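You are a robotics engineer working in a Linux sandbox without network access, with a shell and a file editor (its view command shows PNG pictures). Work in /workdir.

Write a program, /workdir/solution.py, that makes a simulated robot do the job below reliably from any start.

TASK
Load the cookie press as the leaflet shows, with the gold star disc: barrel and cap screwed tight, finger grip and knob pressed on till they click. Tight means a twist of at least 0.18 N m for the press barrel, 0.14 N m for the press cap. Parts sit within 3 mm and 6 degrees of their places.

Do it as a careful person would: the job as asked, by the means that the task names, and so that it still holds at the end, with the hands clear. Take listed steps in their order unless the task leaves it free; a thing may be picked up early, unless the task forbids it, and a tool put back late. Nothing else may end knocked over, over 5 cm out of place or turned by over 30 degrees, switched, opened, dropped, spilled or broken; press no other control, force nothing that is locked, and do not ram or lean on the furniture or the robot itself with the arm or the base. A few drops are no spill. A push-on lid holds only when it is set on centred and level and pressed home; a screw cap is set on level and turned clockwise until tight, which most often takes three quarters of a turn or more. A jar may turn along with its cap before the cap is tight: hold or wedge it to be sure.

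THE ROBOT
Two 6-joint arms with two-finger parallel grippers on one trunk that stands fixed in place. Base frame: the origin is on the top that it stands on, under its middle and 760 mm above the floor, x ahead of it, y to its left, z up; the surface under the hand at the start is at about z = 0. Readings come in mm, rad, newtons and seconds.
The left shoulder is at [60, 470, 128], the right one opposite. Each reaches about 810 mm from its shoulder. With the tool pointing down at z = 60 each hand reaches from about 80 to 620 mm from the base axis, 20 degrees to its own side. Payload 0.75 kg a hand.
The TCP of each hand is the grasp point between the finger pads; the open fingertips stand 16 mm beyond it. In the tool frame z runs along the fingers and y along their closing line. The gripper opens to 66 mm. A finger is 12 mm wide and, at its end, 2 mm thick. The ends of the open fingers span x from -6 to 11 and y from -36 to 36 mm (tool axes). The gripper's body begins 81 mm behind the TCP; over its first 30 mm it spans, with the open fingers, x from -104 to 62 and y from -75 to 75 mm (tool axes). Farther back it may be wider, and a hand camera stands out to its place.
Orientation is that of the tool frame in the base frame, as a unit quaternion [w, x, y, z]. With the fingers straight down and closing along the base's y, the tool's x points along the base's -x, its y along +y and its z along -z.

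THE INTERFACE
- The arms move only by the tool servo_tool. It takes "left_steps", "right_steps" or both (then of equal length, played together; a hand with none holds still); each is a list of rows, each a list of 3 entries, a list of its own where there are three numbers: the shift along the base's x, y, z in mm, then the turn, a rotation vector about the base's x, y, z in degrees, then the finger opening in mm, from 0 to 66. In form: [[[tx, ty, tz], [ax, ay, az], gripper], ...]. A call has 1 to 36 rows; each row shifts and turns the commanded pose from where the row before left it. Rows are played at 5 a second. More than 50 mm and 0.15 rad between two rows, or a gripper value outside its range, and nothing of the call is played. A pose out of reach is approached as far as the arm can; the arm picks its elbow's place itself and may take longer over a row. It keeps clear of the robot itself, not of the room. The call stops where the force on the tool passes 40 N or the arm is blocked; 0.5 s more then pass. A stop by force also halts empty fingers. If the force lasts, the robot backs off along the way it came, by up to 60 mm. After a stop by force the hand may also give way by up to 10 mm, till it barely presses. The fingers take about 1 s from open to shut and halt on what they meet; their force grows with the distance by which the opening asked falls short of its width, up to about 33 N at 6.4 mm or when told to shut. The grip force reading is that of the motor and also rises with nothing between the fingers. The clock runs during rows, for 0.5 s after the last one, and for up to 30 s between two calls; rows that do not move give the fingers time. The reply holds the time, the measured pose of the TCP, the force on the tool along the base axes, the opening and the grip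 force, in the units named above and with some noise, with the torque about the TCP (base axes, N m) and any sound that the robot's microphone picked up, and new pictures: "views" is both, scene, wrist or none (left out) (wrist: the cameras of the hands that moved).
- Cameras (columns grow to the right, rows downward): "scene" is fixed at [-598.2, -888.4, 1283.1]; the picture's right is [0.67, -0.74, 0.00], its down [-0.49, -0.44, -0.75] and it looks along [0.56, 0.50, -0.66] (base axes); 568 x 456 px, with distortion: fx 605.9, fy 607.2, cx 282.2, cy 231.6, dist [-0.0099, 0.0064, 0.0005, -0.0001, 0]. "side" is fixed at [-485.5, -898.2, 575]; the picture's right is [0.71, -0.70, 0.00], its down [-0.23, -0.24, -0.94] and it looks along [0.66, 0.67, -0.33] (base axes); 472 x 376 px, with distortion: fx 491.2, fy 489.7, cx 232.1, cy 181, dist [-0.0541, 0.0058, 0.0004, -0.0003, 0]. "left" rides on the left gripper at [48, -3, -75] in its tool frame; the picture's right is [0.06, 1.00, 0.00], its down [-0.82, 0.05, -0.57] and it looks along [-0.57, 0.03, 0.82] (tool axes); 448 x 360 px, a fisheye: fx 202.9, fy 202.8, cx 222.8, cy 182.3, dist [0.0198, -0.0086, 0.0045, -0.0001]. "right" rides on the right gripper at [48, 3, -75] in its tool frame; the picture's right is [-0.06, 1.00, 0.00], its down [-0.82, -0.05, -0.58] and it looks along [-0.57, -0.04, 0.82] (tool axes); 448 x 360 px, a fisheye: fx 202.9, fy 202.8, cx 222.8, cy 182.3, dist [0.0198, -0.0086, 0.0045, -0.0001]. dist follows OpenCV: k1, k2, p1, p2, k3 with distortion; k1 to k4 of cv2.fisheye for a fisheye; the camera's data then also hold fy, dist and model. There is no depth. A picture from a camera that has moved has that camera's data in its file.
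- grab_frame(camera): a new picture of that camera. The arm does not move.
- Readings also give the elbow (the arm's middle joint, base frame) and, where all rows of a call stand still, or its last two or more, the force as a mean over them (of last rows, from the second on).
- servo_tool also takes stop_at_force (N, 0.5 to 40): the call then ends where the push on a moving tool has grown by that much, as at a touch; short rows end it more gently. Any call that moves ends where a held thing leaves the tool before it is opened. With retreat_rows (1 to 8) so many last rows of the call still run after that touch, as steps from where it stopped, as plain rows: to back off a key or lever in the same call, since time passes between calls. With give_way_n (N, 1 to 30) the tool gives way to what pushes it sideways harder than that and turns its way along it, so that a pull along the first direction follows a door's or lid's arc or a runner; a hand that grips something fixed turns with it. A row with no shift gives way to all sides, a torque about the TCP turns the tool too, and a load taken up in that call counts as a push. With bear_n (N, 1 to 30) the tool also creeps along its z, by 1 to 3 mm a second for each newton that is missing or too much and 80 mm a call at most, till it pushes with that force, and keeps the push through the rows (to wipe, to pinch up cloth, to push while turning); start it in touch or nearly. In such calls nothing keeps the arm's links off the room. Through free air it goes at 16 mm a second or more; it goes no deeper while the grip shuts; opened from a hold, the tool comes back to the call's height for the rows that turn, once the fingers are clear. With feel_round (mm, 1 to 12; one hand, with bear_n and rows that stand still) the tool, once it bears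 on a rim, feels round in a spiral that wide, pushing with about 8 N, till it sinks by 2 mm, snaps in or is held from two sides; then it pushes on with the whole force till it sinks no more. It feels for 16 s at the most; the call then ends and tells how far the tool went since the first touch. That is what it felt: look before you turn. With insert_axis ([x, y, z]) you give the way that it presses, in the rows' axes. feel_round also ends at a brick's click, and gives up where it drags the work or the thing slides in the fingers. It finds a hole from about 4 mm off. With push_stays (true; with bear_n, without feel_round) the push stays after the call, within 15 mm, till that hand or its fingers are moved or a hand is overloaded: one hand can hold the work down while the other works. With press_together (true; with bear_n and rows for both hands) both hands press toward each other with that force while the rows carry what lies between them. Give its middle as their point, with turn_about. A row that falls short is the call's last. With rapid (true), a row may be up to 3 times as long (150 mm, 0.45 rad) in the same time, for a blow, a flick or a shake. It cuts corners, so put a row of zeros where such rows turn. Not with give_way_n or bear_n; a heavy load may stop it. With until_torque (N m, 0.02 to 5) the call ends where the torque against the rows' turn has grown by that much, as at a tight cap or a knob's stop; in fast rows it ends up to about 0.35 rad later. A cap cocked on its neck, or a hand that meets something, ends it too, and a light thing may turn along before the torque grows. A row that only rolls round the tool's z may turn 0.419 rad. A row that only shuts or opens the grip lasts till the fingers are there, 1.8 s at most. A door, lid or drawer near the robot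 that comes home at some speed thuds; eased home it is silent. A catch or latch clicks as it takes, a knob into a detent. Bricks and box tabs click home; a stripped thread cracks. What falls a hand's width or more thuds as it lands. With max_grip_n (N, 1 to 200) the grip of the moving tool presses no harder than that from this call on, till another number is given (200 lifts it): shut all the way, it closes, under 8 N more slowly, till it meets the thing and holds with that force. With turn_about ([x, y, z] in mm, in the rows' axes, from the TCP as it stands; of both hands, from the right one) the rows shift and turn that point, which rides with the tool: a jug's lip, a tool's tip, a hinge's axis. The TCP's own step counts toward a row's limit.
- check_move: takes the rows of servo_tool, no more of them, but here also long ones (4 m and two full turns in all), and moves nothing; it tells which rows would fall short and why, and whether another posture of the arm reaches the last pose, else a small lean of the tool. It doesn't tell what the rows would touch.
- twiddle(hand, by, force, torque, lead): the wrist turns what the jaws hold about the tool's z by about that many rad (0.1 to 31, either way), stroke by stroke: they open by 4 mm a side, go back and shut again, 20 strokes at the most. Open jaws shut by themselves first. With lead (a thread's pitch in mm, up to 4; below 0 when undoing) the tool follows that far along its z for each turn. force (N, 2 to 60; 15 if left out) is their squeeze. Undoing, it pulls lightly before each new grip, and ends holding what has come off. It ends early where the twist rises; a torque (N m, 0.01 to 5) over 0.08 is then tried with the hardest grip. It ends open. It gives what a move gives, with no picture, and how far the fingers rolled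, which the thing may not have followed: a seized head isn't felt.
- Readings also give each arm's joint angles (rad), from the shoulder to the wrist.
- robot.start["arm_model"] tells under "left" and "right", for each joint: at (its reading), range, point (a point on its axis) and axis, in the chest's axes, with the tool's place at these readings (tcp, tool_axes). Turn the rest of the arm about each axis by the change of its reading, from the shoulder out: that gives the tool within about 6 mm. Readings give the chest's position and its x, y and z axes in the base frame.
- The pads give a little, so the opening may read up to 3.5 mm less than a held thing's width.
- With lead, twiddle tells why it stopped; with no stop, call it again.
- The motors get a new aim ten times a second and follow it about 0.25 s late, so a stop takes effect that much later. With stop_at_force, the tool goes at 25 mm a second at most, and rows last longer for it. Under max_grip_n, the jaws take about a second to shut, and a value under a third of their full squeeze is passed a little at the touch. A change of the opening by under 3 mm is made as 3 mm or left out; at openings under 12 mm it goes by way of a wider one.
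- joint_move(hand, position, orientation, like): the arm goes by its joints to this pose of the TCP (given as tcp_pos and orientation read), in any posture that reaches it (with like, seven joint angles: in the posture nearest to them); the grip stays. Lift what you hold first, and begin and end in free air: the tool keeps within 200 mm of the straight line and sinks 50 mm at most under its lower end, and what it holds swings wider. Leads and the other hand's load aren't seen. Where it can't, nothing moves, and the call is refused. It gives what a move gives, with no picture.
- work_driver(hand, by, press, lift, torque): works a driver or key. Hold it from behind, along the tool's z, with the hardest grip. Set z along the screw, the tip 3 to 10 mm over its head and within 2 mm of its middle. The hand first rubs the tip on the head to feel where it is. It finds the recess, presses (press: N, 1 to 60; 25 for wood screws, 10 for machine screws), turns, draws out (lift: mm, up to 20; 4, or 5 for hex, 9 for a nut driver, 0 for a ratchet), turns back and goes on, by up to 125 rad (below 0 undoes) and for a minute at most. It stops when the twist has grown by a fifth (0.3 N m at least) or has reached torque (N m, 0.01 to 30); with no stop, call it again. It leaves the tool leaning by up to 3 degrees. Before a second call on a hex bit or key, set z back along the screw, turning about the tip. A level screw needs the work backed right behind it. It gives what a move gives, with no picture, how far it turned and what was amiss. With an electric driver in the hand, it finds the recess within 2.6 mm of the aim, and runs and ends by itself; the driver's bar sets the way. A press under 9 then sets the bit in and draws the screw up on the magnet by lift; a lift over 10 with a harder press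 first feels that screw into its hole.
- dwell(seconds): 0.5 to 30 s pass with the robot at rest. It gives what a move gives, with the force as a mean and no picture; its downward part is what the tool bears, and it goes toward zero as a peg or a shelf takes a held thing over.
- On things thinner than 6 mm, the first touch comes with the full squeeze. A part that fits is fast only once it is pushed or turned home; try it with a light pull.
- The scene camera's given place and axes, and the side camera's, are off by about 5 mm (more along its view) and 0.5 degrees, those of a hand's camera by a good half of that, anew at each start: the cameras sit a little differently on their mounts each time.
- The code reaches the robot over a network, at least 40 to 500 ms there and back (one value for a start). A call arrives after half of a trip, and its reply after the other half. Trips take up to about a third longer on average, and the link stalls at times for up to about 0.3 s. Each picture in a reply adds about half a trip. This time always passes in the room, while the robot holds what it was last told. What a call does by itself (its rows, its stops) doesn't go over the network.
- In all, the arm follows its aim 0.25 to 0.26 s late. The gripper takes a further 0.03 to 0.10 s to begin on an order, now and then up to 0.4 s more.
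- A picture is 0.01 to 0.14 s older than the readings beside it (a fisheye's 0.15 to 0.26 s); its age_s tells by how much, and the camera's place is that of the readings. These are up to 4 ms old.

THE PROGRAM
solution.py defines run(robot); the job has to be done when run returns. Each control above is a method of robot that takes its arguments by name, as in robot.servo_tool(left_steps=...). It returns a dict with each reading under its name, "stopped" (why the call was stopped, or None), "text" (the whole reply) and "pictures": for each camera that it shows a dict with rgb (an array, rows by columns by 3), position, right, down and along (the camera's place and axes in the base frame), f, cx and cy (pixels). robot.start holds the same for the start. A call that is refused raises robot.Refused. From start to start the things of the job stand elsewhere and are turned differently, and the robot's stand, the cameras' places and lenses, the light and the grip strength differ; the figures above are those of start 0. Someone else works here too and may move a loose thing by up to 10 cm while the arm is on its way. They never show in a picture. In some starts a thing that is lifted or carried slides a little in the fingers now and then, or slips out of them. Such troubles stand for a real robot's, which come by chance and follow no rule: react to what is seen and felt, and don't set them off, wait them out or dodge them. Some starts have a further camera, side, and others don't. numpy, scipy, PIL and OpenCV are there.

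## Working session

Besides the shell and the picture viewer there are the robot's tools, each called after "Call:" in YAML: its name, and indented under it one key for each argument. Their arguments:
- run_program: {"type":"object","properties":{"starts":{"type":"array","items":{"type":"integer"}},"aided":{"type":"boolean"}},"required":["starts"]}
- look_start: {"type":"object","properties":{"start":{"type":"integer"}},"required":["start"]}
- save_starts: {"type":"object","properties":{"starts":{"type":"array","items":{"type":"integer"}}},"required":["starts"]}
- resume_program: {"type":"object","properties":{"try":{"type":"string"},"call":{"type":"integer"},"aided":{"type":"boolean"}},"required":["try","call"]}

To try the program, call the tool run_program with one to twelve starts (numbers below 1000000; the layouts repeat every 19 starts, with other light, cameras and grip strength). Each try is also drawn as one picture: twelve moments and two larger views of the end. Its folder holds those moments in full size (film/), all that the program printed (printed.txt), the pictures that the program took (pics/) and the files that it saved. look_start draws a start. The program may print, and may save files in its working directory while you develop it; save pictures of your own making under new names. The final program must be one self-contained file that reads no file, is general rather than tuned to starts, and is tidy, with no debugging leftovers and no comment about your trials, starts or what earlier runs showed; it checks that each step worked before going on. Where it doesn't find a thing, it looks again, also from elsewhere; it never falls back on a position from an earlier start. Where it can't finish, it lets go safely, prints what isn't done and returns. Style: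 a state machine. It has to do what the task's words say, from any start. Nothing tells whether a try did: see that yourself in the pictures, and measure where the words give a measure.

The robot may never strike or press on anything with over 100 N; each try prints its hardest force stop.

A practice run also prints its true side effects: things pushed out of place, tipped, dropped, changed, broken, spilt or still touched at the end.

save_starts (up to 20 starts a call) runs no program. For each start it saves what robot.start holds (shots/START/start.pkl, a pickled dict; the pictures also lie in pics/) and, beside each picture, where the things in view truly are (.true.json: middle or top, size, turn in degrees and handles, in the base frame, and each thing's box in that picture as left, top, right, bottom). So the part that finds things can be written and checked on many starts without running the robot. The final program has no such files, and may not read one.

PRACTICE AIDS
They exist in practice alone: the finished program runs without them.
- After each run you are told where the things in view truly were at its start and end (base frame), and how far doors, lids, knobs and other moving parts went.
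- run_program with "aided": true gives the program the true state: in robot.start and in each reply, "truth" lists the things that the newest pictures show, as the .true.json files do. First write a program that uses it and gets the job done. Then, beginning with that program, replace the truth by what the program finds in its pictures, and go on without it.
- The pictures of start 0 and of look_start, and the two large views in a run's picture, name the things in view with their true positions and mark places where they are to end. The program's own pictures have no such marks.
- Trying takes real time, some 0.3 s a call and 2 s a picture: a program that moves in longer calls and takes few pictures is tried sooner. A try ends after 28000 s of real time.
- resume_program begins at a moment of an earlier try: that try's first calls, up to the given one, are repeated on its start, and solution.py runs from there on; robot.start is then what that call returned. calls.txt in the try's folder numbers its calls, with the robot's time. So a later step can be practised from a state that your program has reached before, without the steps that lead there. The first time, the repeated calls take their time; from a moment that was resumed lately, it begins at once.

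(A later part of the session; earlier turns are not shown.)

```bash
cd /workdir; cat src/a_geometry.py src/b_shapes.py src/c_picture.py
```

```text
"""Load the cookie press: star disc, barrel, dough, plunger, cap, finger grip, knob.

The hand cameras do all the measuring. Outlines of the board, the parts and the fingers are matched
to the pictures, and one Kalman filter turns the matches into the places of the parts and the errors
of the two arms. A state machine (Job) then fetches, fits and checks one part after the other.
Lengths are in mm, angles in rad, poses are 4 x 4 matrices in the base frame.
"""
from collections import namedtuple
from enum import Enum

import cv2
import numpy as np
from scipy.spatial.transform import Rotation

UP = np.array([0.0, 0.0, 1.0])
DEG = np.pi / 180
BOARD_TOP = 12.0


class Trouble(Exception):
    """A step did not work out."""


# ---------------------------------------------------------------- geometry

def unit(v):
    return v / np.maximum(np.linalg.norm(v, axis=-1, keepdims=True), 1e-12)


def turn(vector):
    return cv2.Rodrigues(np.asarray(vector, float))[0]


def turn_of(matrix):
    return Rotation.from_matrix(matrix).as_rotvec()


def pose(position=(0, 0, 0), axes=np.eye(3)):
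    result = np.eye(4)
    result[:3, :3], result[:3, 3] = axes, position
    return result


def inverse(frame):
    return pose(-frame[:3, 3] @ frame[:3, :3], frame[:3, :3].T)


def apply(frame, points):
    return np.asarray(points, float) @ frame[:3, :3].T + frame[:3, 3]


def shifted(frame, by):
    return pose(by) @ frame


def turned_about(point, vector):
    return pose(point, turn(vector)) @ pose(-np.asarray(point))


def offset(six):
    """The pose given by a shift and a rotation vector."""
    return pose(six[:3], turn(six[3:]))


def difference(goal, frame):
    """Shift and rotation vector that lead from frame to goal."""
    return np.r_[goal[:3, 3] - frame[:3, 3], turn_of(goal[:3, :3] @ frame[:3, :3].T)]


def twists(point, axes=np.eye(3)):
    """Motions of space, taken at the origin, for shifts along and turns about axes through point."""
    return np.block([[axes, np.cross(point, axes.T).T], [np.zeros((3, 3)), axes]])


def tilt(frame, other=np.eye(4)):
    return np.arccos(np.clip(frame[:3, 2] @ other[:3, 2], -1, 1))


def heading(vector):
    return np.arctan2(vector[1], vector[0])


def wrapped(angle, period=2 * np.pi):
    return (angle + period / 2) % period - period / 2


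def tool_axes(yaw, lean=0.0):
    """Fingers down, camera facing along yaw, fingertips swung forward by lean."""
    return turn(UP * yaw) @ turn([0, -lean, 0]) @ np.diag([-1.0, 1.0, -1.0])


def squared_up(matrix):
    left, _, right = np.linalg.svd(matrix)
    return left @ right


class Belief:
    """One Gaussian estimate over all unknowns, handed out in blocks."""

    def __init__(self):
        self.mean = np.zeros(0)
        self.cov = np.zeros((0, 0))

    def add(self, sigma):
        block = slice(len(self.mean), len(self.mean) + len(sigma))
        self.mean = np.pad(self.mean, (0, len(sigma)))
        self.cov = np.pad(self.cov, (0, len(sigma)))
        self.loosen(block, sigma)
        return block

    def loosen(self, block, sigma):
        self.cov[block, block] += np.diag(np.square(sigma))

    def fade(self, block, kept, sigma):
        """Forget a block in part; sigma is its spread once it is wholly forgotten."""
        self.mean[block] *= kept
        self.cov[block] *= kept
        self.cov[:, block] *= kept
        self.loosen(block, np.sqrt(1 - kept ** 2) * np.asarray(sigma))


# ---------------------------------------------------------------- shapes
# An outline has one row for each point: position, tangent, outward normal, and how clearly it shows.
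# A hull has one row for each cylinder that bounds the shape: radius, bottom and top.

class Lathe:
    """A turned part, from its (radius, height) profile taken counter-clockwise.

    creases are corners that show even where both their faces are seen; faint ones often don't show.
    """
    CELLS = 4

    def __init__(self, profile, creases=(), faint=()):
        self.profile = np.array(profile, float)
        self.creases, self.faint = creases, faint
        self.radius, self.height = self.profile.max(0)
        self.hull = np.array([(max(a[0], b[0]), a[1], b[1]) for a, b in zip(profile, profile[1:]) if b[1] > a[1]])
        grid = np.zeros((int(self.height * self.CELLS) + 3, int(self.radius * self.CELLS) + 3), np.uint8)
        cv2.fillPoly(grid, [np.round(self.profile * self.CELLS * 8).astype(np.int32)], 1, shift=3)
        self.solid = cv2.erode(grid, np.ones((3, 3), np.uint8)) > 0

    def contains(self, points):
        column = (np.hypot(points[..., 0], points[..., 1]) * self.CELLS + 0.5).astype(int)
        row = (points[..., 2] * self.CELLS + 0.5).astype(int)
        rows, columns = self.solid.shape
        return self.solid[np.clip(row, 0, rows - 1), np.minimum(column, columns - 1)] & (row >= 0)

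    def outline(self, eye, step):
        runs = np.roll(self.profile, -1, 0) - self.profile
        normals = unit(runs[:, ::-1] * [1, -1])
        distance, bearing = np.hypot(eye[0], eye[1]), heading(eye)
        rows = [np.zeros((0, 10))]

        def sweep(angles, place, tangent, normal, faint):
            out = np.c_[np.cos(angles), np.sin(angles), 0 * angles]
            lifted = [out * v[..., :1] + UP * v[..., 1:] for v in (place, tangent, normal)]
            if not tangent.any():
                lifted[1] = np.cross(UP, out)
            rows.append(np.c_[np.hstack(lifted), np.where(faint, 0.2, 1 + 0 * angles)])

        for i, corner in enumerate(self.profile):
            before, after = normals[i - 1], normals[i]
            if corner[0] > 0 and before[0] * after[1] > before[1] * after[0]:
                count = max(16, int(2 * np.pi * corner[0] / step))
                angles = (np.arange(count) + 0.5) * 2 * np.pi / count
                to_eye = np.c_[distance * np.cos(angles), eye[2] + 0 * angles] - corner
                faces = (to_eye @ before > 0) * 1 + (to_eye @ after > 0)
                seen = (faces == 1) | ((faces == 2) & (i in self.creases))
                sweep(bearing + angles[seen], corner, np.zeros(2), unit(before + after),
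                      (i in self.faint) | (faces[seen] == 2))
            if after[0] > 1e-6:
                cosine = (corner[0] - after[1] * (eye[2] - corner[1]) / after[0]) / distance
                count = max(1, int(np.linalg.norm(runs[i]) / step))
                places = corner + runs[i] * (np.arange(count)[:, None] + 0.5) / count
                for side in (-1, 1) if abs(cosine) < 1 else ():
                    sweep(np.full(count, bearing + side * np.arccos(cosine)), places, unit(runs[i]), after,
                          i in self.faint)
        return np.vstack(rows)


class Prism:
    """A flat part, from its plan taken counter-clockwise."""
    CELLS = 2

    def __init__(self, plan, height, top_only=False):
        self.plan, self.height, self.top_only = np.array(plan, float), height, top_only
        self.radius = np.linalg.norm(self.plan, axis=1).max()
        self.hull = np.array([(self.radius, 0, height)])
        grid = np.zeros((int(2 * (self.radius + 2) * self.CELLS),) * 2, np.uint8)
        cv2.fillPoly(grid, [np.round((self.plan + self.radius + 2) * self.CELLS * 8).astype(np.int32)], 1, shift=3)
        self.solid = cv2.erode(grid, np.ones((3, 3), np.uint8)) > 0

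    def contains(self, points):
        cell = np.clip(((points[..., :2] + self.radius + 2) * self.CELLS + 0.5).astype(int), 0, len(self.solid) - 1)
        return self.solid[cell[..., 1], cell[..., 0]] & (abs(points[..., 2] - self.height / 2) < self.height / 2 - 0.2)

    def outline(self, eye, step):
        rows = []
        for corner, run in zip(self.plan, np.roll(self.plan, -1, 0) - self.plan):
            count = max(1, int(np.linalg.norm(run) / step))
            places = corner + run * (np.arange(count)[:, None] + 0.5) / count
            normal = unit(run[::-1] * [1, -1])
            top = self.top_only or ((eye[:2] - corner) @ normal > 0) != (eye[2] > self.height)
            rest = np.r_[self.height * top, unit(run), 0, normal * 0.7, 0.7 if top else -0.7, 1]
            rows.append(np.c_[places, np.tile(rest, (count, 1))])
        return np.vstack(rows)


def arc(centre, radius, start, end, count):
    angles = np.linspace(start, end, count)
    return np.c_[np.cos(angles), np.sin(angles)] * radius + centre


def point_symmetric(*arcs):
    return np.vstack(arcs + tuple(-a for a in arcs))


BOARD_HALF = np.array([249.75, 129.5])
BOARD = Prism(point_symmetric(arc(BOARD_HALF - 14, 14, 0, 90 * DEG, 5),
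                              arc((BOARD_HALF - 14) * [-1, 1], 14, 90 * DEG, np.pi, 5)), BOARD_TOP, top_only=True)
FOOT = Lathe([(31.5, 0), (33.8, 0), (29.5, 12), (29, 27), (26.3, 27), (26, 14), (21.3, 13.6), (21.3, 11.5), (26, 12)],
             creases=(3, 4), faint=(6, 7))
DISC = Lathe([(0, 0), (24.4, 0), (24.4, 2), (0, 2)])
DOUGH = Lathe([(0, 0), (18, 0), (21, 4), (21, 74), (17.7, 78), (0, 78)])
PLUNGER = Lathe([(0, 0), (21.2, 0), (22.1, 2.9), (22.3, 7.8), (4.7, 7.8), (4.7, 107.7), (0, 107.7)])
BARREL = Lathe([(23.3, 0), (25, 0), (25, 115), (23.3, 115)], creases=(3,), faint=(0, 1))
CAP = Lathe([(0, 0), (29, 0), (29.1, 12.5), (27, 15.5), (10.7, 16), (10.9, 27), (9.9, 28), (5, 28), (5, 15), (0, 15)])
GRIP = Prism(point_symmetric(arc((0, 0), 16, 36 * DEG, 144 * DEG, 9), arc((-38.5, 0), 9.5, 90 * DEG, 270 * DEG, 7)), 10.5)
KNOB = Lathe([(0, 0), (9.4, 0), (9.9, 11.6), (16.5, 16.9), (17.3, 20), (17.7, 26), (15.9, 28.7), (9.9, 31.1), (0, 32)])

# One finger as the hand's camera sees it, in the tool frame, with y counted from its pad.
FINGER = np.array([(20, 90, -75), (27, 32, -52), (16.88, 23.21, -30), (8.45, 0.29, 16.55), (-1.39, 0.03, 15.76),
                   (-25.46, 6.65, -50), (-32, 8, -80), (-32, 90, -90)])
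PINCH = np.array([3.0, 0.0, 12.0])                # where the pads meet a part, near the fingertips
FINGERTIP = np.array([(8.45, 0, 16.6), (-1.4, 0, 16.0)])
FINGER_EDGES = ((2, 0.35, 0.95, 14), (3, 0.2, 0.8, 4), (4, 0.05, 0.85, 20))


def on_finger(points, side, width):
    return (points + [0, width / 2, 0]) * [1, side, 1]


def finger_outline(side, width):
    corners, rows = on_finger(FINGER, side, width), []
    for i, start, end, count in FINGER_EDGES:
        run = corners[i + 1] - corners[i]
        places = corners[i] + run * np.linspace(start, end, count)[:, None]
        rows.append(np.c_[places, np.tile(np.r_[unit(run), 0, 0, 0, 1], (count, 1))])
    return np.vstack(rows)


def placed(where, outline):
    axes = where[:3, :3].T
    return np.c_[apply(where, outline[:, :3]), outline[:, 3:6] @ axes, outline[:, 6:9] @ axes, outline[:, 9]]


def hand_spheres(width):
    """Spheres (centre and radius, in the tool frame) that stand for the hand."""
    finger = np.array([(3.5, 0, 11, 5.5), (2.5, 3, 2, 8), (1, 7, -12, 12), (-1, 13, -30, 18), (-2, 20, -56, 26)])
    fingers = [np.c_[on_finger(finger[:, :3], side, width), finger[:, 3]] for side in (-1, 1)]
    rail = [(x, y, -104, 25) for x in (-15, 15) for y in (-52, -26, 0, 26, 52)]
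    mounts = [(x, y, z, 22) for x, z in ((-84, -108), (-58, -102), (-60, -135), (42, -92), (42, -120)) for y in (-10, 10)]
    return np.vstack(fingers + [rail, mounts, [(0, 0, -145, 45), (0, 0, -195, 45)]])


# ---------------------------------------------------------------- pictures

class Picture:
    """A fisheye picture, split into lightness, redness and yellowness on a log scale."""
    IMAGE_CIRCLE = 218

    def __init__(self, data):
        self.focal = np.array([data["f"], data["fy"]])
        self.centre = np.array([data["cx"], data["cy"]])
        self.dist = np.r_[np.asarray(data["dist"], float)[::-1], 1]
        red, green, blue = np.log(np.asarray(data["rgb"], np.float32) + 15).transpose(2, 0, 1)
        channels = [(red + 2 * green + blue) / 4, red - green, green - blue - 1.5 * (red - green)]
        self.colour = cv2.GaussianBlur(np.dstack(channels), (0, 0), 0.6)
        rows, columns = np.indices(red.shape)
        self.usable = np.hypot(columns - self.centre[0], rows - self.centre[1]) < self.IMAGE_CIRCLE
        self.usable[:3] = self.usable[-3:] = self.usable[:, :3] = self.usable[:, -3:] = False
        self.clear = self.usable.copy()

    def project(self, points):
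        """Pixels of points given in the camera's frame."""
        across = np.hypot(points[..., 0], points[..., 1]) + 1e-9
        angle = np.arctan2(across, points[..., 2])
        spread = angle * np.polyval(self.dist, np.minimum(angle, 1.4) ** 2)
        return points[..., :2] * (spread / across)[..., None] * self.focal + self.centre

    def rays(self, pixels):
        flat = (pixels - self.centre) / self.focal
        angle = spread = np.linalg.norm(flat, axis=-1, keepdims=True) + 1e-12
        for _ in range(5):
            angle = spread / np.polyval(self.dist, angle ** 2)
        return np.concatenate([flat * np.sin(angle) / spread, np.cos(angle)], -1)

    def mask_fingers(self, camera_in_tool, width):
        mask = np.zeros(self.usable.shape, np.uint8)
        for side in (-1, 1):
            corners = apply(inverse(camera_in_tool), on_finger(FINGER, side, width))
            border = np.linspace(corners, np.roll(corners, -1, 0), 8, axis=1).reshape(-1, 3)
            cv2.fillPoly(mask, [np.round(self.project(border)).astype(np.int32)], 1)
        self.clear = self.usable & (cv2.dilate(mask, np.ones((7, 7), np.uint8)) == 0)

    def sample(self, pixels, image=None):
        image = self.colour if image is None else image
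        grid = pixels.reshape(-1, pixels.shape[-2], 2).astype(np.float32)
        values = cv2.remap(image, grid, None, cv2.INTER_LINEAR, borderMode=cv2.BORDER_REPLICATE)
        return values.reshape(pixels.shape[:-1] + image.shape[2:])

    def shows(self, pixels, mask=None):
        mask = self.clear if mask is None else mask
        cell = np.clip(np.round(pixels).astype(int), 0, np.array(mask.shape[::-1]) - 1)
        return mask[cell[..., 1], cell[..., 0]]

    def edge_strength(self, pixels, normals, reach, weights):
        """How strong an edge is at each half pixel along the normals, to the reach on either side."""
        steps = np.arange(-2 * reach - 2, 2 * reach + 3) / 2
        line = pixels[:, None] + normals[:, None] * steps[:, None]
        along = normals[:, None, ::-1] * [1, -1]
        profile = sum(self.sample(line + along * side) for side in (-1.2, 0, 1.2)) / 3
        return np.linalg.norm((profile[:, 4:] - profile[:, :-4]) * weights, axis=-1)

    def find_edges(self, pixels, normals, slide, reach, weights):
        """Slide an outline onto the picture's edges, then snap each point to the best edge within reach.

        Returns how far each point went along its normal, and the strength of its edge.
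        """
        span = int(1.5 * slide + reach) + 2
        strength = self.edge_strength(pixels, normals, span, weights)
        points = np.arange(len(pixels))
        steps = np.arange(-int(slide), int(slide) + 1)
        slides = np.stack(np.meshgrid(steps, steps), -1).reshape(-1, 2)
        support = np.tanh(strength / 0.2)[points, np.round(2 * (slides @ normals.T + span)).astype(int)].mean(1)
        best = slides[np.argmax(support * (1 - 0.2 * np.square(slides).sum(1) / max(slide, 1) ** 2))]
        away = np.arange(1, strength.shape[1] - 1) / 2 - span - (normals @ best)[:, None]
        inner = strength[:, 1:-1]
        peaks = (inner >= strength[:, :-2]) & (inner > strength[:, 2:]) & (abs(away) <= reach) & (inner > 0.04)
        merit = peaks * inner * np.exp(-0.5 * (away / (0.8 * reach)) ** 2)
        peak = merit.argmax(1) + 1
        before, at, after = (strength[points, peak + i] for i in (-1, 0, 1))
        moved = peak / 2 - span + 0.25 * (before - after) / np.minimum(before - 2 * at + after, -1e-9)
        found = merit.max(1) > 0
        return np.where(found, moved, 0), np.where(found, at, 0)
```

```bash
cd /workdir; cat src/d_arm.py
```

```text
# ---------------------------------------------------------------- arms

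class Arm:
    """One arm: its kinematics with the errors that the pictures reveal, and its soft, sticky joints."""
    JOINTS = [0, 1, 3, 4, 5, 6]
    STIFFNESS = np.array([70.0, 240.0, 280.0, 65.0, 70.0, 10.0])           # N m / rad
    SLACK = np.array([2.2, 9.5, 4.5, 2.2, 2.2, 2.0]) / 1000                 # half of each joint's dead band
    FINEST_STEP = np.array([0.5, 1.5, 1.5, 1.0, 1.0, 4.0]) / 1000
    TURN_COST = np.array([0, 12, 8, 0, 0, 0])
    DRIFT = np.r_[[0.5] * 3, [0.1 * DEG] * 3]                               # what the error model leaves out

    def __init__(self, link, side, belief):
        self.link, self.side, self.belief = link, side, belief
        start = link.reading
        model, chest = start["arm_model"][side], np.asarray(start["chest position"], float)
        self.rest = np.array(model["at"])[self.JOINTS]
        self.limits = np.array(model["range"])[self.JOINTS]
        self.points = np.array(model["point"])[self.JOINTS] + chest
        self.axes = unit(np.array(model["axis"])[self.JOINTS])
        self.tool = pose(model["tcp"] + chest, squared_up(np.array(model["tool_axes"]).T))
        self.shoulder = self.points[1]
        camera = start["pictures"][side]
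        camera_axes = squared_up(np.array([camera["right"], camera["down"], camera["along"]]).T)
        self.mount = inverse(self.read_pose()) @ pose(camera["position"], camera_axes)
        self.joint_error = belief.add([2.3 * DEG] * 6)
        self.sag = belief.add([0.001, 0.002, 0.003, 0.004, 0.007, 0.001])
        self.base_error = belief.add([4, 4, 4, 0.4 * DEG, 0.4 * DEG, 0])
        self.drift = belief.add(self.DRIFT)
        self.mount_error = belief.add([3.0] * 3 + [0.35 * DEG] * 3)
        self.angles = self.read_angles()
        self.aim = self.solve(pose(self.reading("tcp_pos"), tool_axes(0)), self.angles, self.chain)
        self.way, self.droop = np.zeros(6), self.aim - self.angles
        self.opening = 66.0
        self.held = None

    # -- readings

    def reading(self, name):
        return self.link.reading[f"{self.side}_{name}"]

    @property
    def width(self):
        return self.reading("gripper_width")

    @property
    def push(self):
        """The upward force on the tool, the joints' friction included."""
        return self.reading("ft_force")[2]

    @property
    def twist(self):
        """The torque against a clockwise turn of the tool."""
        return self.reading("wrist_torque")[2]

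    def read_pose(self):
        return pose(self.reading("tcp_pos"), Rotation.from_quat(np.roll(self.reading("orientation"), -1)).as_matrix())

    def read_angles(self):
        """The joint readings, sharpened by the steadier reading of the tool."""
        angles = np.array(self.reading("joint angles"))[self.JOINTS]
        trust = np.r_[[1 / 0.1] * 3, [1 / 0.0007] * 3]
        rows = np.vstack([self.jacobian(angles) * trust[:, None], np.eye(6) / 0.0008])
        misfit = np.r_[difference(self.read_pose(), self.chain(angles)[0]) * trust, np.zeros(6)]
        return angles + np.linalg.lstsq(rows, misfit, rcond=None)[0]

    def update(self):
        angles = self.read_angles()
        gone = abs(angles - self.angles) @ [1, 1, 1, 0.5, 0.5, 0.2]
        self.belief.fade(self.drift, np.exp(-gone / 0.8), self.DRIFT)
        self.angles = angles

    # -- kinematics

    def chain(self, angles):
        """Pose of the tool, and place and axis of each joint, as the robot itself reckons them."""
        frame, points, axes = np.eye(4), [], []
        for point, axis, angle in zip(self.points, self.axes, angles - self.rest):
            points.append(apply(frame, point))
            axes.append(frame[:3, :3] @ axis)
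            frame = frame @ turned_about(point, axis * angle)
        return frame @ self.tool, np.array(points), np.array(axes)

    def jacobian(self, angles):
        tool, points, axes = self.chain(angles)
        return np.vstack([np.cross(axes, tool[:3, 3] - points).T, axes.T])

    def weight_torques(self, angles):
        tool, points, axes = self.chain(angles)
        masses = [(points[1:3].mean(0), 1), (points[[2, 4]].mean(0), 2), (apply(tool, [-10, 0, -130]), 5)]
        return sum(np.sum(np.cross(place - points, -0.0078 * UP) * axes, 1) * (np.arange(6) <= last)
                   for place, last in masses)

    def true_chain(self, angles):
        mean = self.belief.mean
        tool, points, axes = self.chain(angles + mean[self.joint_error] + mean[self.sag] * self.weight_torques(angles))
        base = pose(self.shoulder) @ offset(mean[self.base_error]) @ pose(-self.shoulder)
        return base @ tool @ offset(mean[self.drift]), apply(base, points), axes @ base[:3, :3].T

    @property
    def pose(self):
        return self.true_chain(self.angles)[0]

    def sensitivity(self):
        """How the tool moves with each unknown of the belief."""
        tool, points, axes = self.true_chain(self.angles)
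        result = np.zeros((6, len(self.belief.mean)))
        result[:, self.joint_error] = np.vstack([np.cross(points, axes).T, axes.T])
        result[:, self.sag] = result[:, self.joint_error] * self.weight_torques(self.angles)
        result[:, self.base_error] = twists(self.shoulder)
        result[:, self.drift] = twists(tool[:3, 3], tool[:3, :3])
        return result

    @property
    def camera_in_tool(self):
        return self.mount @ offset(self.belief.mean[self.mount_error])

    @property
    def camera(self):
        return self.pose @ self.camera_in_tool

    def camera_sensitivity(self):
        camera, result = self.camera, self.sensitivity()
        result[:, self.mount_error] = twists(camera[:3, 3], camera[:3, :3])
        return result

    def solve(self, goal, angles, chain=None):
        """Joint readings that bring the tool to the goal, or None."""
        for _ in range(25):
            tool, points, axes = (chain or self.true_chain)(angles)
            error = difference(goal, tool)
            if abs(error[:3]).max() < 0.02 and abs(error[3:]).max() < 1e-4:
                return angles
            step = np.linalg.solve(np.vstack([np.cross(axes, tool[:3, 3] - points).T, axes.T]), error)
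            angles = angles + step / max(1, abs(step).max() / 0.5)
        return None

    def posture(self, goal):
        """A comfortable posture for the goal, off the joints' ends and the wrist's singularity, or None."""
        wrist = apply(goal, [0, 0, -200]) - self.shoulder
        if np.linalg.norm(wrist) > 615:
            return None
        swing = wrapped(heading(wrist) - heading(self.points[4] - self.shoulder)) * np.sign(self.axes[0, 2])
        seed = np.array([self.rest[0] + swing, 0.1, 1.5, 0.0, 1.2, 0.0])
        tool, _, axes = self.chain(seed)
        seed[5] = difference(goal, tool)[3:] @ axes[5]
        angles = self.solve(goal, seed)
        if angles is None:
            return None
        angles[5] = wrapped(angles[5])
        inside = np.all(angles > self.limits[:, 0] + 0.12) and np.all(angles < self.limits[:, 1] - 0.12)
        return angles if inside and angles[2] > 0.4 and angles[4] > 0.25 and abs(angles[3]) < 1.4 else None

    def spheres(self, angles, width):
        """Spheres that stand for the hand and the forearm."""
        tool, points, _ = self.true_chain(angles)
        hand = hand_spheres(width)
        forearm = np.linspace(points[4], points[2], 8)[1:]
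        return np.vstack([np.c_[apply(tool, hand[:, :3]), hand[:, 3]], np.c_[forearm, np.full(len(forearm), 38)]])

    # -- motion

    def play(self, aims, rests=1, **options):
        """Run the joints' aim through the given values. Returns why the robot stopped, if it did."""
        rows = []
        for aim in aims:
            step = difference(self.chain(aim)[0], self.chain(self.aim)[0])
            pieces = int(max(np.linalg.norm(step[:3]) / 48, np.linalg.norm(step[3:]) / 0.145)) + 1
            rows += [[(step[:3] / pieces).tolist(), (step[3:] / pieces / DEG).tolist(), self.opening]] * pieces
            self.aim = aim
        rows += [[[0, 0, 0], [0, 0, 0], self.opening]] * rests
        for first in range(0, len(rows), 36):
            stopped = self.link.servo(**{f"{self.side}_steps": rows[first:first + 36]}, **options)
            if stopped:
                self.aim, self.way = self.angles, np.zeros(6)
                return stopped
        return None

    def follow(self, path, **options):
        """Take the joints through a path of readings, crossing a joint's dead band where it turns round."""
        reached, aims = self.angles, []
        for angles in path:
            self.way = np.where(abs(angles - reached) > self.FINEST_STEP, np.sign(angles - reached), self.way)
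            reached = np.where(self.way * (angles - reached) > 0, angles, reached)
            aims.append(reached + self.droop + self.way * self.SLACK)
        return self.play(aims, **options)

    def line(self, start, end, shares):
        """Joint readings along a straight line of the TCP, the tool turning as the joints have it."""
        first, last = (self.true_chain(angles)[0][:3, 3] for angles in (start, end))
        for share in shares:
            between = start + share * (end - start)
            exact = self.solve(pose(first + share * (last - first), self.true_chain(between)[0][:3, :3]), between)
            yield between if exact is None else exact

    def glide(self, goal, speed=150.0):
        """Go straight to the goal, easing in and out."""
        way = difference(goal, self.pose)
        end = self.solve(goal, self.angles) if np.linalg.norm(way[3:]) < 0.5 else self.posture(goal)
        if end is None:
            raise Trouble(f"the {self.side} hand can't reach its goal")
        count = int(1.5 * max(5 * np.linalg.norm(way[:3]) / speed, abs(end - self.angles).max() / 0.13)) + 2
        stopped = self.follow(list(self.line(self.angles, end, (1 - np.cos(np.pi * np.arange(1, count + 1) / count)) / 2)))
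        if stopped:
            raise Trouble(f"the {self.side} arm was stopped: {stopped}")
        self.weigh()

    def weigh(self):
        """Note how far the joints hang behind their aim in free air."""
        self.droop = self.aim - self.way * self.SLACK - self.angles

    def creep(self, goal, point):
        """A small step toward the goal that is exact sideways at a point of the tool.

        The shoulder and the elbow have wide dead bands, so they turn round only where that pays.
        """
        tool, points, axes = self.true_chain(self.angles)
        weight = 1 / np.array([0.15, 0.15, 0.4, 0.4 * DEG, 0.4 * DEG, 1.0 * DEG])
        rows = np.vstack([np.cross(axes, apply(tool, point) - points).T, axes.T]) * weight[:, None]
        error = difference(goal @ pose(point), tool @ pose(point)) * [0.8, 0.8, 1, 1, 1, 1]
        rows, wanted = np.vstack([rows, np.eye(6) / 0.02]), np.r_[error * weight, np.zeros(6)]
        steps = [np.linalg.lstsq(rows * [1, shoulder, elbow, 1, 1, 1], wanted, rcond=None)[0].round(6)
                 for shoulder in (0, 1) for elbow in (0, 1)]
        step = min(steps, key=lambda step: np.sum((rows @ step - wanted) ** 2) + (step * self.way < 0) @ self.TURN_COST)
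        way = np.where(step == 0, self.way, np.sign(step))
        aim = self.aim + step + (way - self.way) * self.SLACK * [0.5, 1, 1, 0.5, 0.5, 0.5]
        self.way = way
        return self.play([aim])

    def lean_on(self, goals, point, force):
        """Go through the goals while a point of the tool pushes straight down with so many newtons."""
        aims, reached = [], self.angles
        for goal in goals:
            angles = self.solve(goal, reached)
            if angles is None:
                raise Trouble(f"the {self.side} hand can't reach its goal")
            tool, points, axes = self.true_chain(angles)
            bend = np.cross(axes, apply(tool, point) - points) @ (-UP * force / 1000) / self.STIFFNESS
            wanted = angles + bend - (aims[-1] if aims else self.aim) + self.droop + self.way * self.SLACK
            self.way = np.where(abs(wanted) > self.FINEST_STEP, np.sign(wanted), self.way)
            aims.append(angles + bend + self.droop + self.way * self.SLACK)
            reached = angles
        return self.play(aims)

    def miss(self, goal, point):
        return apply(goal, point) - apply(self.pose, point)

    def grip(self, opening, force=None):
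        self.opening = float(opening)
        self.play([], rests=3, **({} if force is None else {"max_grip_n": force}))


class Link:
    """The robot's controls; keeps the newest readings and the sounds heard."""

    def __init__(self, robot):
        self.robot, self.reading, self.arms, self.heard = robot, robot.start, [], []

    def servo(self, **arguments):
        self.reading = self.robot.servo_tool(**arguments)
        for arm in self.arms:
            arm.update()
        return self.reading["stopped"]

    def picture(self, side):
        return Picture(self.robot.grab_frame(camera=side)["pictures"][side])
```

```bash
cd /workdir; cat src/e_world.py src/f_search.py
```

```text
# ---------------------------------------------------------------- things and where they are

# Colours as ranges of lightness, redness and yellowness over the board's own.
COPPER = ((-1.2, 0.19, -0.45), (0.6, 0.5, -0.14))
GOLD = ((-0.9, -0.08, 0.23), (0.8, 0.2, 0.5))
SILVER = ((-0.5, -0.3, -0.16), (0.9, -0.06, -0.04))
STEEL = ((-1.5, -0.3, -0.1), (-0.1, -0.1, 0.02))
PALE = ((-0.5, -0.1, 0.08), (0.7, 0.05, 0.19))
WHITE = ((0.0, -0.22, -0.02), (0.7, -0.11, 0.06))
BLACK = ((-2.0, -0.15, -0.16), (-1.05, 0.02, 0.02))
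SLATE = ((-1.5, -0.22, -0.1), (-0.6, -0.08, 0.02))


def rings(*circles):
    return np.vstack([np.c_[arc((0, 0), radius, 0, 330 * DEG, 12), np.full(12, height)] for radius, height in circles])


def bars(apart, height):
    return np.array([(x, y, height) for x in (-40, -30, -20, 20, 30, 40) for y in (-apart, apart)], float)


class Patch:
    """Where on a part its colour shows, and where round it it doesn't."""
    SOFTNESS = np.array([0.15, 0.025, 0.025])

    def __init__(self, colour, inside, outside, lonely=1.0):
        self.low, self.high = np.array(colour)
        self.inside, self.outside, self.lonely = inside, outside, lonely

    def likeness(self, colours):
        beyond = (colours - np.clip(colours, self.low, self.high)) / self.SOFTNESS
        return np.exp(-0.5 * np.square(beyond).sum(-1)).astype(np.float32)


def spread(sideways, upward, lean, twist=0.0):
    return np.array([sideways, sideways, upward, lean * DEG, lean * DEG, twist * DEG])


class Thing:
    """A rigid thing whose pose is estimated relative to its carrier: the room, a hand or another thing."""

    def __init__(self, belief, name, shape, contrast, patch=None, rest=BOARD_TOP):
        self.belief, self.name, self.shape, self.patch, self.rest = belief, name, shape, patch, rest
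        self.contrast = np.array(contrast)
        self.block = belief.add(np.zeros(6))
        self.carrier, self.base = None, None

    @property
    def known(self):
        return self.base is not None

    def put(self, where, sigma, carrier=None):
        """Start the estimate afresh; sigma is along the thing's own axes."""
        self.base = where if carrier is None else inverse(carrier.pose) @ where
        self.carrier = carrier
        self.belief.fade(self.block, 0.0, sigma)

    def loosen(self, sigma):
        self.belief.loosen(self.block, sigma)

    @property
    def relative(self):
        return self.base @ offset(self.belief.mean[self.block])

    @property
    def pose(self):
        return self.relative if self.carrier is None else self.carrier.pose @ self.relative

    @property
    def place(self):
        return self.pose[:3, 3]

    def sensitivity(self):
        result = np.zeros((6, len(self.belief.mean))) if self.carrier is None else self.carrier.sensitivity()
        where = self.pose
        result[:, self.block] = twists(where[:3, 3], where[:3, :3] @ turn(-self.belief.mean[self.block][3:]))
        return result


class Match:
    """The edges that a picture shows near one outline, as a measurement of its pose from the camera."""
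    EDGE_NOISE = 0.7

    def __init__(self, picture, camera, outline, sensitivity, cov, contrast, widest, reach):
        points, eye = outline[:, :3], camera[:3, 3]
        to_camera = inverse(camera)
        pixels = picture.project(apply(to_camera, points))
        along = unit(picture.project(apply(to_camera, points + 0.1 * outline[:, 3:6])) - pixels)
        normals = along[:, ::-1] * [1, -1]
        middle = points.mean(0)
        self.sensitivity = np.linalg.solve(twists(middle), sensitivity)
        scale = picture.focal[0] / np.linalg.norm(points - eye, axis=1)

        def planes(moved):
            at = pixels + normals * moved[:, None]
            plane = unit(np.cross(picture.rays(at + along), picture.rays(at))) @ camera[:3, :3].T * scale[:, None]
            return np.c_[plane, np.cross(points - middle, plane)], np.sum(plane * (points - eye), 1)

        rows = planes(np.zeros(len(points)))[0]
        doubt = np.sqrt(np.sum(rows @ (self.sensitivity @ cov @ self.sensitivity.T) * rows, 1))
        doubt = 3 * np.percentile(doubt, 80)
        slide, self.reach = min(widest, doubt), float(np.clip(doubt, 1.5, reach))
        moved, strength = picture.find_edges(pixels, normals, slide if slide > self.reach else 0, self.reach, contrast)
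        self.rows, self.misfit = planes(moved)
        self.strength, self.clarity = np.tanh(strength / 0.2), outline[:, 9]
        size = np.linalg.norm(points - middle, axis=1).mean()
        sight = unit(middle - eye)
        pixel = 1 / np.median(scale)
        self.floor = np.diag([(0.05 + 0.2 * pixel) ** 2] * 3 + [(0.25 * pixel / size) ** 2] * 3)
        self.floor[:3, :3] += np.outer(sight, sight) * (0.2 * pixel / size * np.linalg.norm(middle - eye)) ** 2

    def residual(self, step):
        return self.misfit + self.rows @ (self.sensitivity @ step)

    def evidence(self, step, scale):
        """Information matrix and gradient over the belief, with stray edges weighted down."""
        weights = self.strength * np.sqrt(self.clarity) / (1 + (self.residual(step) / scale) ** 2) / self.EDGE_NOISE ** 2
        information = self.rows.T @ (self.rows * weights[:, None])
        damping = self.sensitivity.T @ np.linalg.inv(np.eye(6) + information @ self.floor)
        return damping @ information @ self.sensitivity, damping @ (self.rows.T @ (weights * self.misfit))

    def agreement(self, step):
        return np.average((self.strength > 0.3) & (abs(self.residual(step)) < 0.9), weights=self.clarity)


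class World:
    """The board and the parts, and the looks that keep track of them."""
    FEWEST_POINTS = 10
    PASSES = ((18, 4), (4, 3), (0, 2), (0, 1.5))       # how far an outline may slide, and each point snap, in pixels

    def __init__(self, link, belief):
        self.link, self.belief = link, belief
        self.board = Thing(belief, "board", BOARD, (1, 1, 1), rest=0.0)
        self.foot = Thing(belief, "foot", FOOT, (0.6, 2, 1.5), Patch(COPPER, rings((26, 22)), rings((42, 8), (9, 8))))
        self.star = Thing(belief, "star disc", DISC, (0.5, 1, 2), Patch(GOLD, rings((19, 2)), rings((31, 0))), 20.0)
        self.clover = Thing(belief, "other disc", DISC, (0.5, 2, 1), Patch(SILVER, rings((19, 2)), rings((31, 0))), 20.0)
        self.barrel = Thing(belief, "barrel", BARREL, (1, 2, 1.5), Patch(STEEL, rings((18, 115)), rings((31, 115)), 0.5))
        self.dough = Thing(belief, "dough", DOUGH, (1, 1.5, 2.5),
                           Patch(PALE, rings((13, 78), (10, 15)), rings((29, 76), (29, 2))))
        self.plunger = Thing(belief, "plunger", PLUNGER, (1, 2, 1), Patch(WHITE, rings((16, 8)), rings((30, 4))))
        self.cap = Thing(belief, "cap", CAP, (0.6, 2, 1.5), Patch(COPPER, rings((23, 15), (13, 16)), rings((38, 8))))
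        self.grip = Thing(belief, "finger grip", GRIP, (1, 1, 0.5), Patch(BLACK, bars(4, 9), bars(19, 5)))
        self.knob = Thing(belief, "knob", KNOB, (1, 1, 0.5), Patch(SLATE, rings((11, 23)), rings((24, 23))))
        self.parts = [self.foot, self.star, self.clover, self.barrel, self.dough, self.plunger, self.cap, self.grip,
                      self.knob]

    def hidden(self, points, arm, owner=None, normals=0.0):
        """Which points a part or the other arm hides from this arm's camera."""
        eye = arm.camera[:3, 3]
        result = np.zeros(len(points), bool)
        for part in self.parts:
            if not part.known:
                continue
            to_part, shape = inverse(part.pose), part.shape
            starts = apply(to_part, points + (0.3 * normals if part is owner else 0))
            rays = unit(apply(to_part, eye) - starts)
            middle, size = UP * shape.height / 2, np.hypot(shape.radius, shape.height / 2)
            nearest = np.sum((middle - starts) * rays, 1)
            close = np.linalg.norm(starts + rays * nearest[:, None] - middle, axis=1) < size
            steps = np.maximum(nearest[close, None] + np.arange(-size, size, 1.0), 1.0)
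            result[close] |= shape.contains(starts[close, None] + rays[close, None] * steps[..., None]).any(1)
        for other in self.link.arms:
            if other is not arm:
                spheres = other.spheres(other.angles, other.width)
                rays, length = unit(points - eye), np.linalg.norm(points - eye, axis=1)
                depth = np.clip(rays @ (spheres[:, :3] - eye).T, 0, length[:, None] - 3)
                gap = np.linalg.norm(eye + rays[:, None] * depth[..., None] - spheres[:, :3], axis=2)
                result |= (gap < spheres[:, 3] + 1).any(1)
        return result

    def outline(self, thing, picture, arm):
        """The stretches of a thing's outline that the picture should show, in the base frame."""
        where, camera = thing.pose, arm.camera
        eye = apply(inverse(where), camera[:3, 3])
        distance = np.linalg.norm(eye - UP * thing.shape.height / 2)
        rows = placed(where, thing.shape.outline(eye, 10.0 if thing is self.board else np.clip(distance / 60, 1.5, 4)))
        rows = rows[picture.shows(picture.project(apply(inverse(camera), rows[:, :3])))]
        return rows[~self.hidden(rows[:, :3], arm, thing, rows[:, 6:9])]

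    def matches(self, picture, arm, things, cov, widest, reach):
        picture.mask_fingers(arm.camera_in_tool, arm.width)
        camera, own = arm.camera, arm.camera_sensitivity()
        result = {}
        for thing in things:
            outline = self.outline(thing, picture, arm)
            if len(outline) >= self.FEWEST_POINTS:
                result[thing] = Match(picture, camera, outline, thing.sensitivity() - own, cov, thing.contrast,
                                      widest, reach)
        for side in (-1, 1) if arm.held is None and arm.width > 25 else ():
            outline = placed(arm.pose, finger_outline(side, arm.width))
            result[side] = Match(picture, camera, outline, arm.sensitivity() - own, cov, [0.6, 0, 0], widest, reach)
        return result

    def fit(self, picture, arm, things, passes, start=None):
        """Iterated Kalman update. Returns the new covariance and how well each outline agrees."""
        belief = self.belief
        prior = belief.mean.copy()
        belief.mean = prior if start is None else start
        for widest, reach in passes:
            matches = self.matches(picture, arm, things, belief.cov, widest, reach)
            step, gain = np.zeros(len(prior)), np.eye(len(prior))
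            for scale in (4.0, 2.0, 1.0, 0.5, 0.35, 0.35):
                terms = [match.evidence(step, scale * match.reach) for match in matches.values()]
                if terms:
                    information, gradient = map(sum, zip(*terms))
                    gain = np.linalg.inv(np.eye(len(prior)) + belief.cov @ information)
                    step = gain @ (prior - belief.mean - belief.cov @ gradient)
            belief.mean = belief.mean + step
        cov = gain @ belief.cov
        return (cov + cov.T) / 2, {thing: match.agreement(step) for thing, match in matches.items()}

    def absorb(self, picture, arm):
        """Learn from a picture, leaving out what isn't where it should be. Returns the agreement of each thing."""
        things = [thing for thing in [self.board] + self.parts if thing.known]
        prior = self.belief.mean.copy()
        cov, agreement = self.fit(picture, arm, things, self.PASSES)
        doubtful = [part for part in self.parts if agreement.get(part, 1.0) < 0.45]
        if doubtful:
            self.belief.mean = prior
            cov, again = self.fit(picture, arm, [thing for thing in things if thing not in doubtful], self.PASSES)
            agreement.update(again)
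        self.belief.cov = cov
        for part in doubtful:
            if part.carrier is None or part is arm.held:
                sigma = spread(6, 0, 0, 8 * isinstance(part.shape, Prism)) if part.carrier is None else spread(3, 4, 5)
                agreement[part] = self.refit(picture, arm, part, sigma, agreement[part])
        return agreement

    def refit(self, picture, arm, part, sigma, agreement):
        """Try whether a part fits clearly better a little way off. Returns its agreement."""
        belief = self.belief
        before = belief.mean.copy(), belief.cov.copy()
        part.loosen(sigma)
        belief.cov, again = self.fit(picture, arm, [part], self.PASSES)
        if again.get(part, 0.0) > max(0.5, agreement + 0.15):
            return again[part]
        belief.mean, belief.cov = before
        return agreement


# ---------------------------------------------------------------- finding things

def search_board(picture, arm):
    """Rough pose of the board: the rectangle whose inside is richer in colour than its outside."""
    cell, half = 5.0, 60
    xs, ys = np.arange(-100, 600, cell), np.arange(-550, 600, cell)
    plane = np.stack(np.broadcast_arrays(xs[:, None], ys, BOARD_TOP), -1)
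    pixels = picture.project(apply(inverse(arm.camera), plane))
    richness = picture.sample(pixels) @ np.float32([0.15, 2.5, 1.0])
    seen = picture.shows(pixels).astype(np.float32)
    around = cv2.GaussianBlur(richness * seen, (0, 0), 8) / (cv2.GaussianBlur(seen, (0, 0), 8) + 1e-3)
    contrast = np.tanh((richness - around) / 0.06) * seen
    grid = np.stack(np.meshgrid(*[np.arange(-half, half + 1) * cell] * 2, indexing="ij"), -1)
    best = (-np.inf, None)
    for yaw in np.arange(0, 180, 3) * DEG:
        depth = (BOARD_HALF - abs(grid @ turn(UP * yaw)[:2, :2])).min(-1)
        kernel = (depth / 14 * np.exp(-0.5 * (depth / 14) ** 2)).astype(np.float32)
        score = cv2.filter2D(contrast, -1, kernel, borderType=cv2.BORDER_CONSTANT)
        row, column = np.unravel_index(score.argmax(), score.shape)
        if score.max() > best[0]:
            best = (score.max(), pose([xs[row], ys[column], 0], turn(UP * yaw)))
    return best[1]


def align_roughly(world, picture, arm):
    """The draw from the belief that lays all known outlines best on the picture's edges."""
    belief, camera = world.belief, arm.camera
    outline = np.vstack([world.outline(thing, picture, arm)[::3] for thing in [world.board] + world.parts if thing.known])
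    points, to_camera = outline[:, :3], inverse(camera)
    along = unit(picture.project(apply(to_camera, points + outline[:, 3:6])) - picture.project(apply(to_camera, points)))
    sensitivity = arm.camera_sensitivity() - world.board.sensitivity()
    best, random = np.zeros(len(belief.mean)), np.random.default_rng(0)
    for scale, blur in ((1.1, 3.0), (0.35, 2.5), (0.12, 1.5)):
        smooth = cv2.GaussianBlur(picture.colour * np.float32([0.5, 2, 1.5]), (0, 0), blur)
        across, down = cv2.Sobel(smooth, -1, 1, 0) / 8, cv2.Sobel(smooth, -1, 0, 1) / 8
        draws = best + scale * random.multivariate_normal(0 * best, belief.cov, 5000, method="eigh", check_valid="ignore")
        motions = (draws @ sensitivity.T)[:, None]
        pixels = picture.project(apply(to_camera, points - motions[..., :3] - np.cross(motions[..., 3:], points)))
        slope = picture.sample(pixels, across) * along[:, 1:] - picture.sample(pixels, down) * along[:, :1]
        best = draws[np.argmax(np.sum(np.tanh(np.linalg.norm(slope, axis=-1) * blur / 0.1) * picture.shows(pixels), 1))]
    return belief.mean + best


def anchor(world, picture, arm):
    """Tie an arm's first picture to the board. Returns whether the board's edges confirm it."""
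    belief, board = world.belief, world.board
    before = belief.mean.copy(), belief.cov.copy(), board.base
    belief.cov, _ = world.fit(picture, arm, [], ((26, 5), (6, 4), (0, 3), (0, 1.5)))
    picture.mask_fingers(arm.camera_in_tool, arm.width)
    if board.known:
        start, passes = align_roughly(world, picture, arm), ((8, 4), (0, 3), (0, 2), (0, 1.5))
    else:
        board.put(search_board(picture, arm), spread(40, 0, 0, 8))
        start, passes = None, [(0, reach) for reach in (12, 9, 6, 4, 3, 2, 1.5)]
    belief.cov, agreement = world.fit(picture, arm, [thing for thing in [board] + world.parts if thing.known], passes, start)
    if agreement.get(board, 0) < 0.55:
        belief.mean, belief.cov, board.base = before
        return False
    return True


class Search:
    """Looks all over the board for upright parts in one picture."""

    def __init__(self, world, picture, arm):
        self.world, self.picture, self.arm = world, picture, arm
        self.to_camera = inverse(arm.camera)
        steps = [np.arange(-half - 20, half + 20, 4.0) for half in BOARD_HALF]
        self.spots = apply(world.board.pose, np.stack(np.meshgrid(*steps, [0.0]), -1).reshape(-1, 3))
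        pixels = self.pixels(self.spots + UP * BOARD_TOP)
        shown = picture.shows(pixels)
        self.colours = picture.colour - (np.median(picture.sample(pixels[shown]), 0) if shown.any() else 0)

    def pixels(self, points):
        return self.picture.project(apply(self.to_camera, points))

    def colour_score(self, likeness, part, places, axes):
        means = []
        for probes in (part.patch.inside, part.patch.outside):
            pixels = self.pixels(places[:, None] + probes @ axes.T)
            shown = self.picture.shows(pixels)
            means.append((self.picture.sample(pixels, likeness) * shown).sum(1) / np.maximum(shown.sum(1), 0.9 * len(probes)))
        return means[0] * (1 - part.patch.lonely * means[1])

    def edge_score(self, part, where):
        """How much of the part's outline the picture shows if it stands there."""
        base, part.base = part.base, where @ inverse(offset(self.world.belief.mean[part.block]))
        outline = self.world.outline(part, self.picture, self.arm)
        part.base = base
        if len(outline) < 2 * World.FEWEST_POINTS:
            return 0.0
        pixels = self.pixels(outline[:, :3])
        normals = unit(self.pixels(outline[:, :3] + 0.1 * outline[:, 3:6]) - pixels)[:, ::-1] * [1, -1]
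        strength = self.picture.find_edges(pixels, normals, 3, 1.2, part.contrast)[1]
        return np.average(np.tanh(strength / 0.15), weights=outline[:, 9] ** 2)

    def candidates(self, part):
        likeness = part.patch.likeness(self.colours)
        places = self.spots + UP * part.rest
        places = places[self.picture.sample(self.pixels(places + UP * part.patch.inside[0, 2]),
                                            cv2.dilate(likeness, np.ones((31, 31)))) > 0.5]
        if not len(places):
            return
        headings = [turn(UP * yaw) for yaw in (np.arange(0, 180, 6) * DEG if isinstance(part.shape, Prism) else [0.0])]
        scores = np.array([self.colour_score(likeness, part, places, axes) for axes in headings])
        for _ in range(6):
            if scores.max() < 0.3:
                return
            near = np.linalg.norm(places - places[scores.max(0).argmax()], axis=1) < 15
            best = scores * near > scores.max() - 0.06
            place = places[best.nonzero()[1]].mean(0)
            where = pose(place, headings[np.argmax((scores * best).sum(1))])
            yield scores.max() * self.edge_score(part, where), where
            scores[:, np.linalg.norm(places - place, axis=1) < 25] = 0

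    def spot(self, part, where):
        return unit(apply(self.to_camera @ where, UP * part.patch.inside[0, 2]))

    def find(self, wanted):
        """Give each wanted part the best place that no other part explains. Returns those found."""
        offers = [(score, part, where) for part in wanted for score, where in self.candidates(part) if score > 0.4]
        taken = [(part, part.pose) for part in self.world.parts if part.known and part not in wanted]
        found = []
        for _, part, where in sorted(offers, key=lambda offer: -offer[0]):
            size = 20 / np.linalg.norm(apply(self.to_camera, where[:3, 3]))
            if part not in found and all(np.linalg.norm(self.spot(part, where) - self.spot(*other)) > size for other in taken):
                part.put(where, spread(5, 0.1, 0.05, 5 * isinstance(part.shape, Prism)))
                taken.append((part, where))
                found.append(part)
        return found
```

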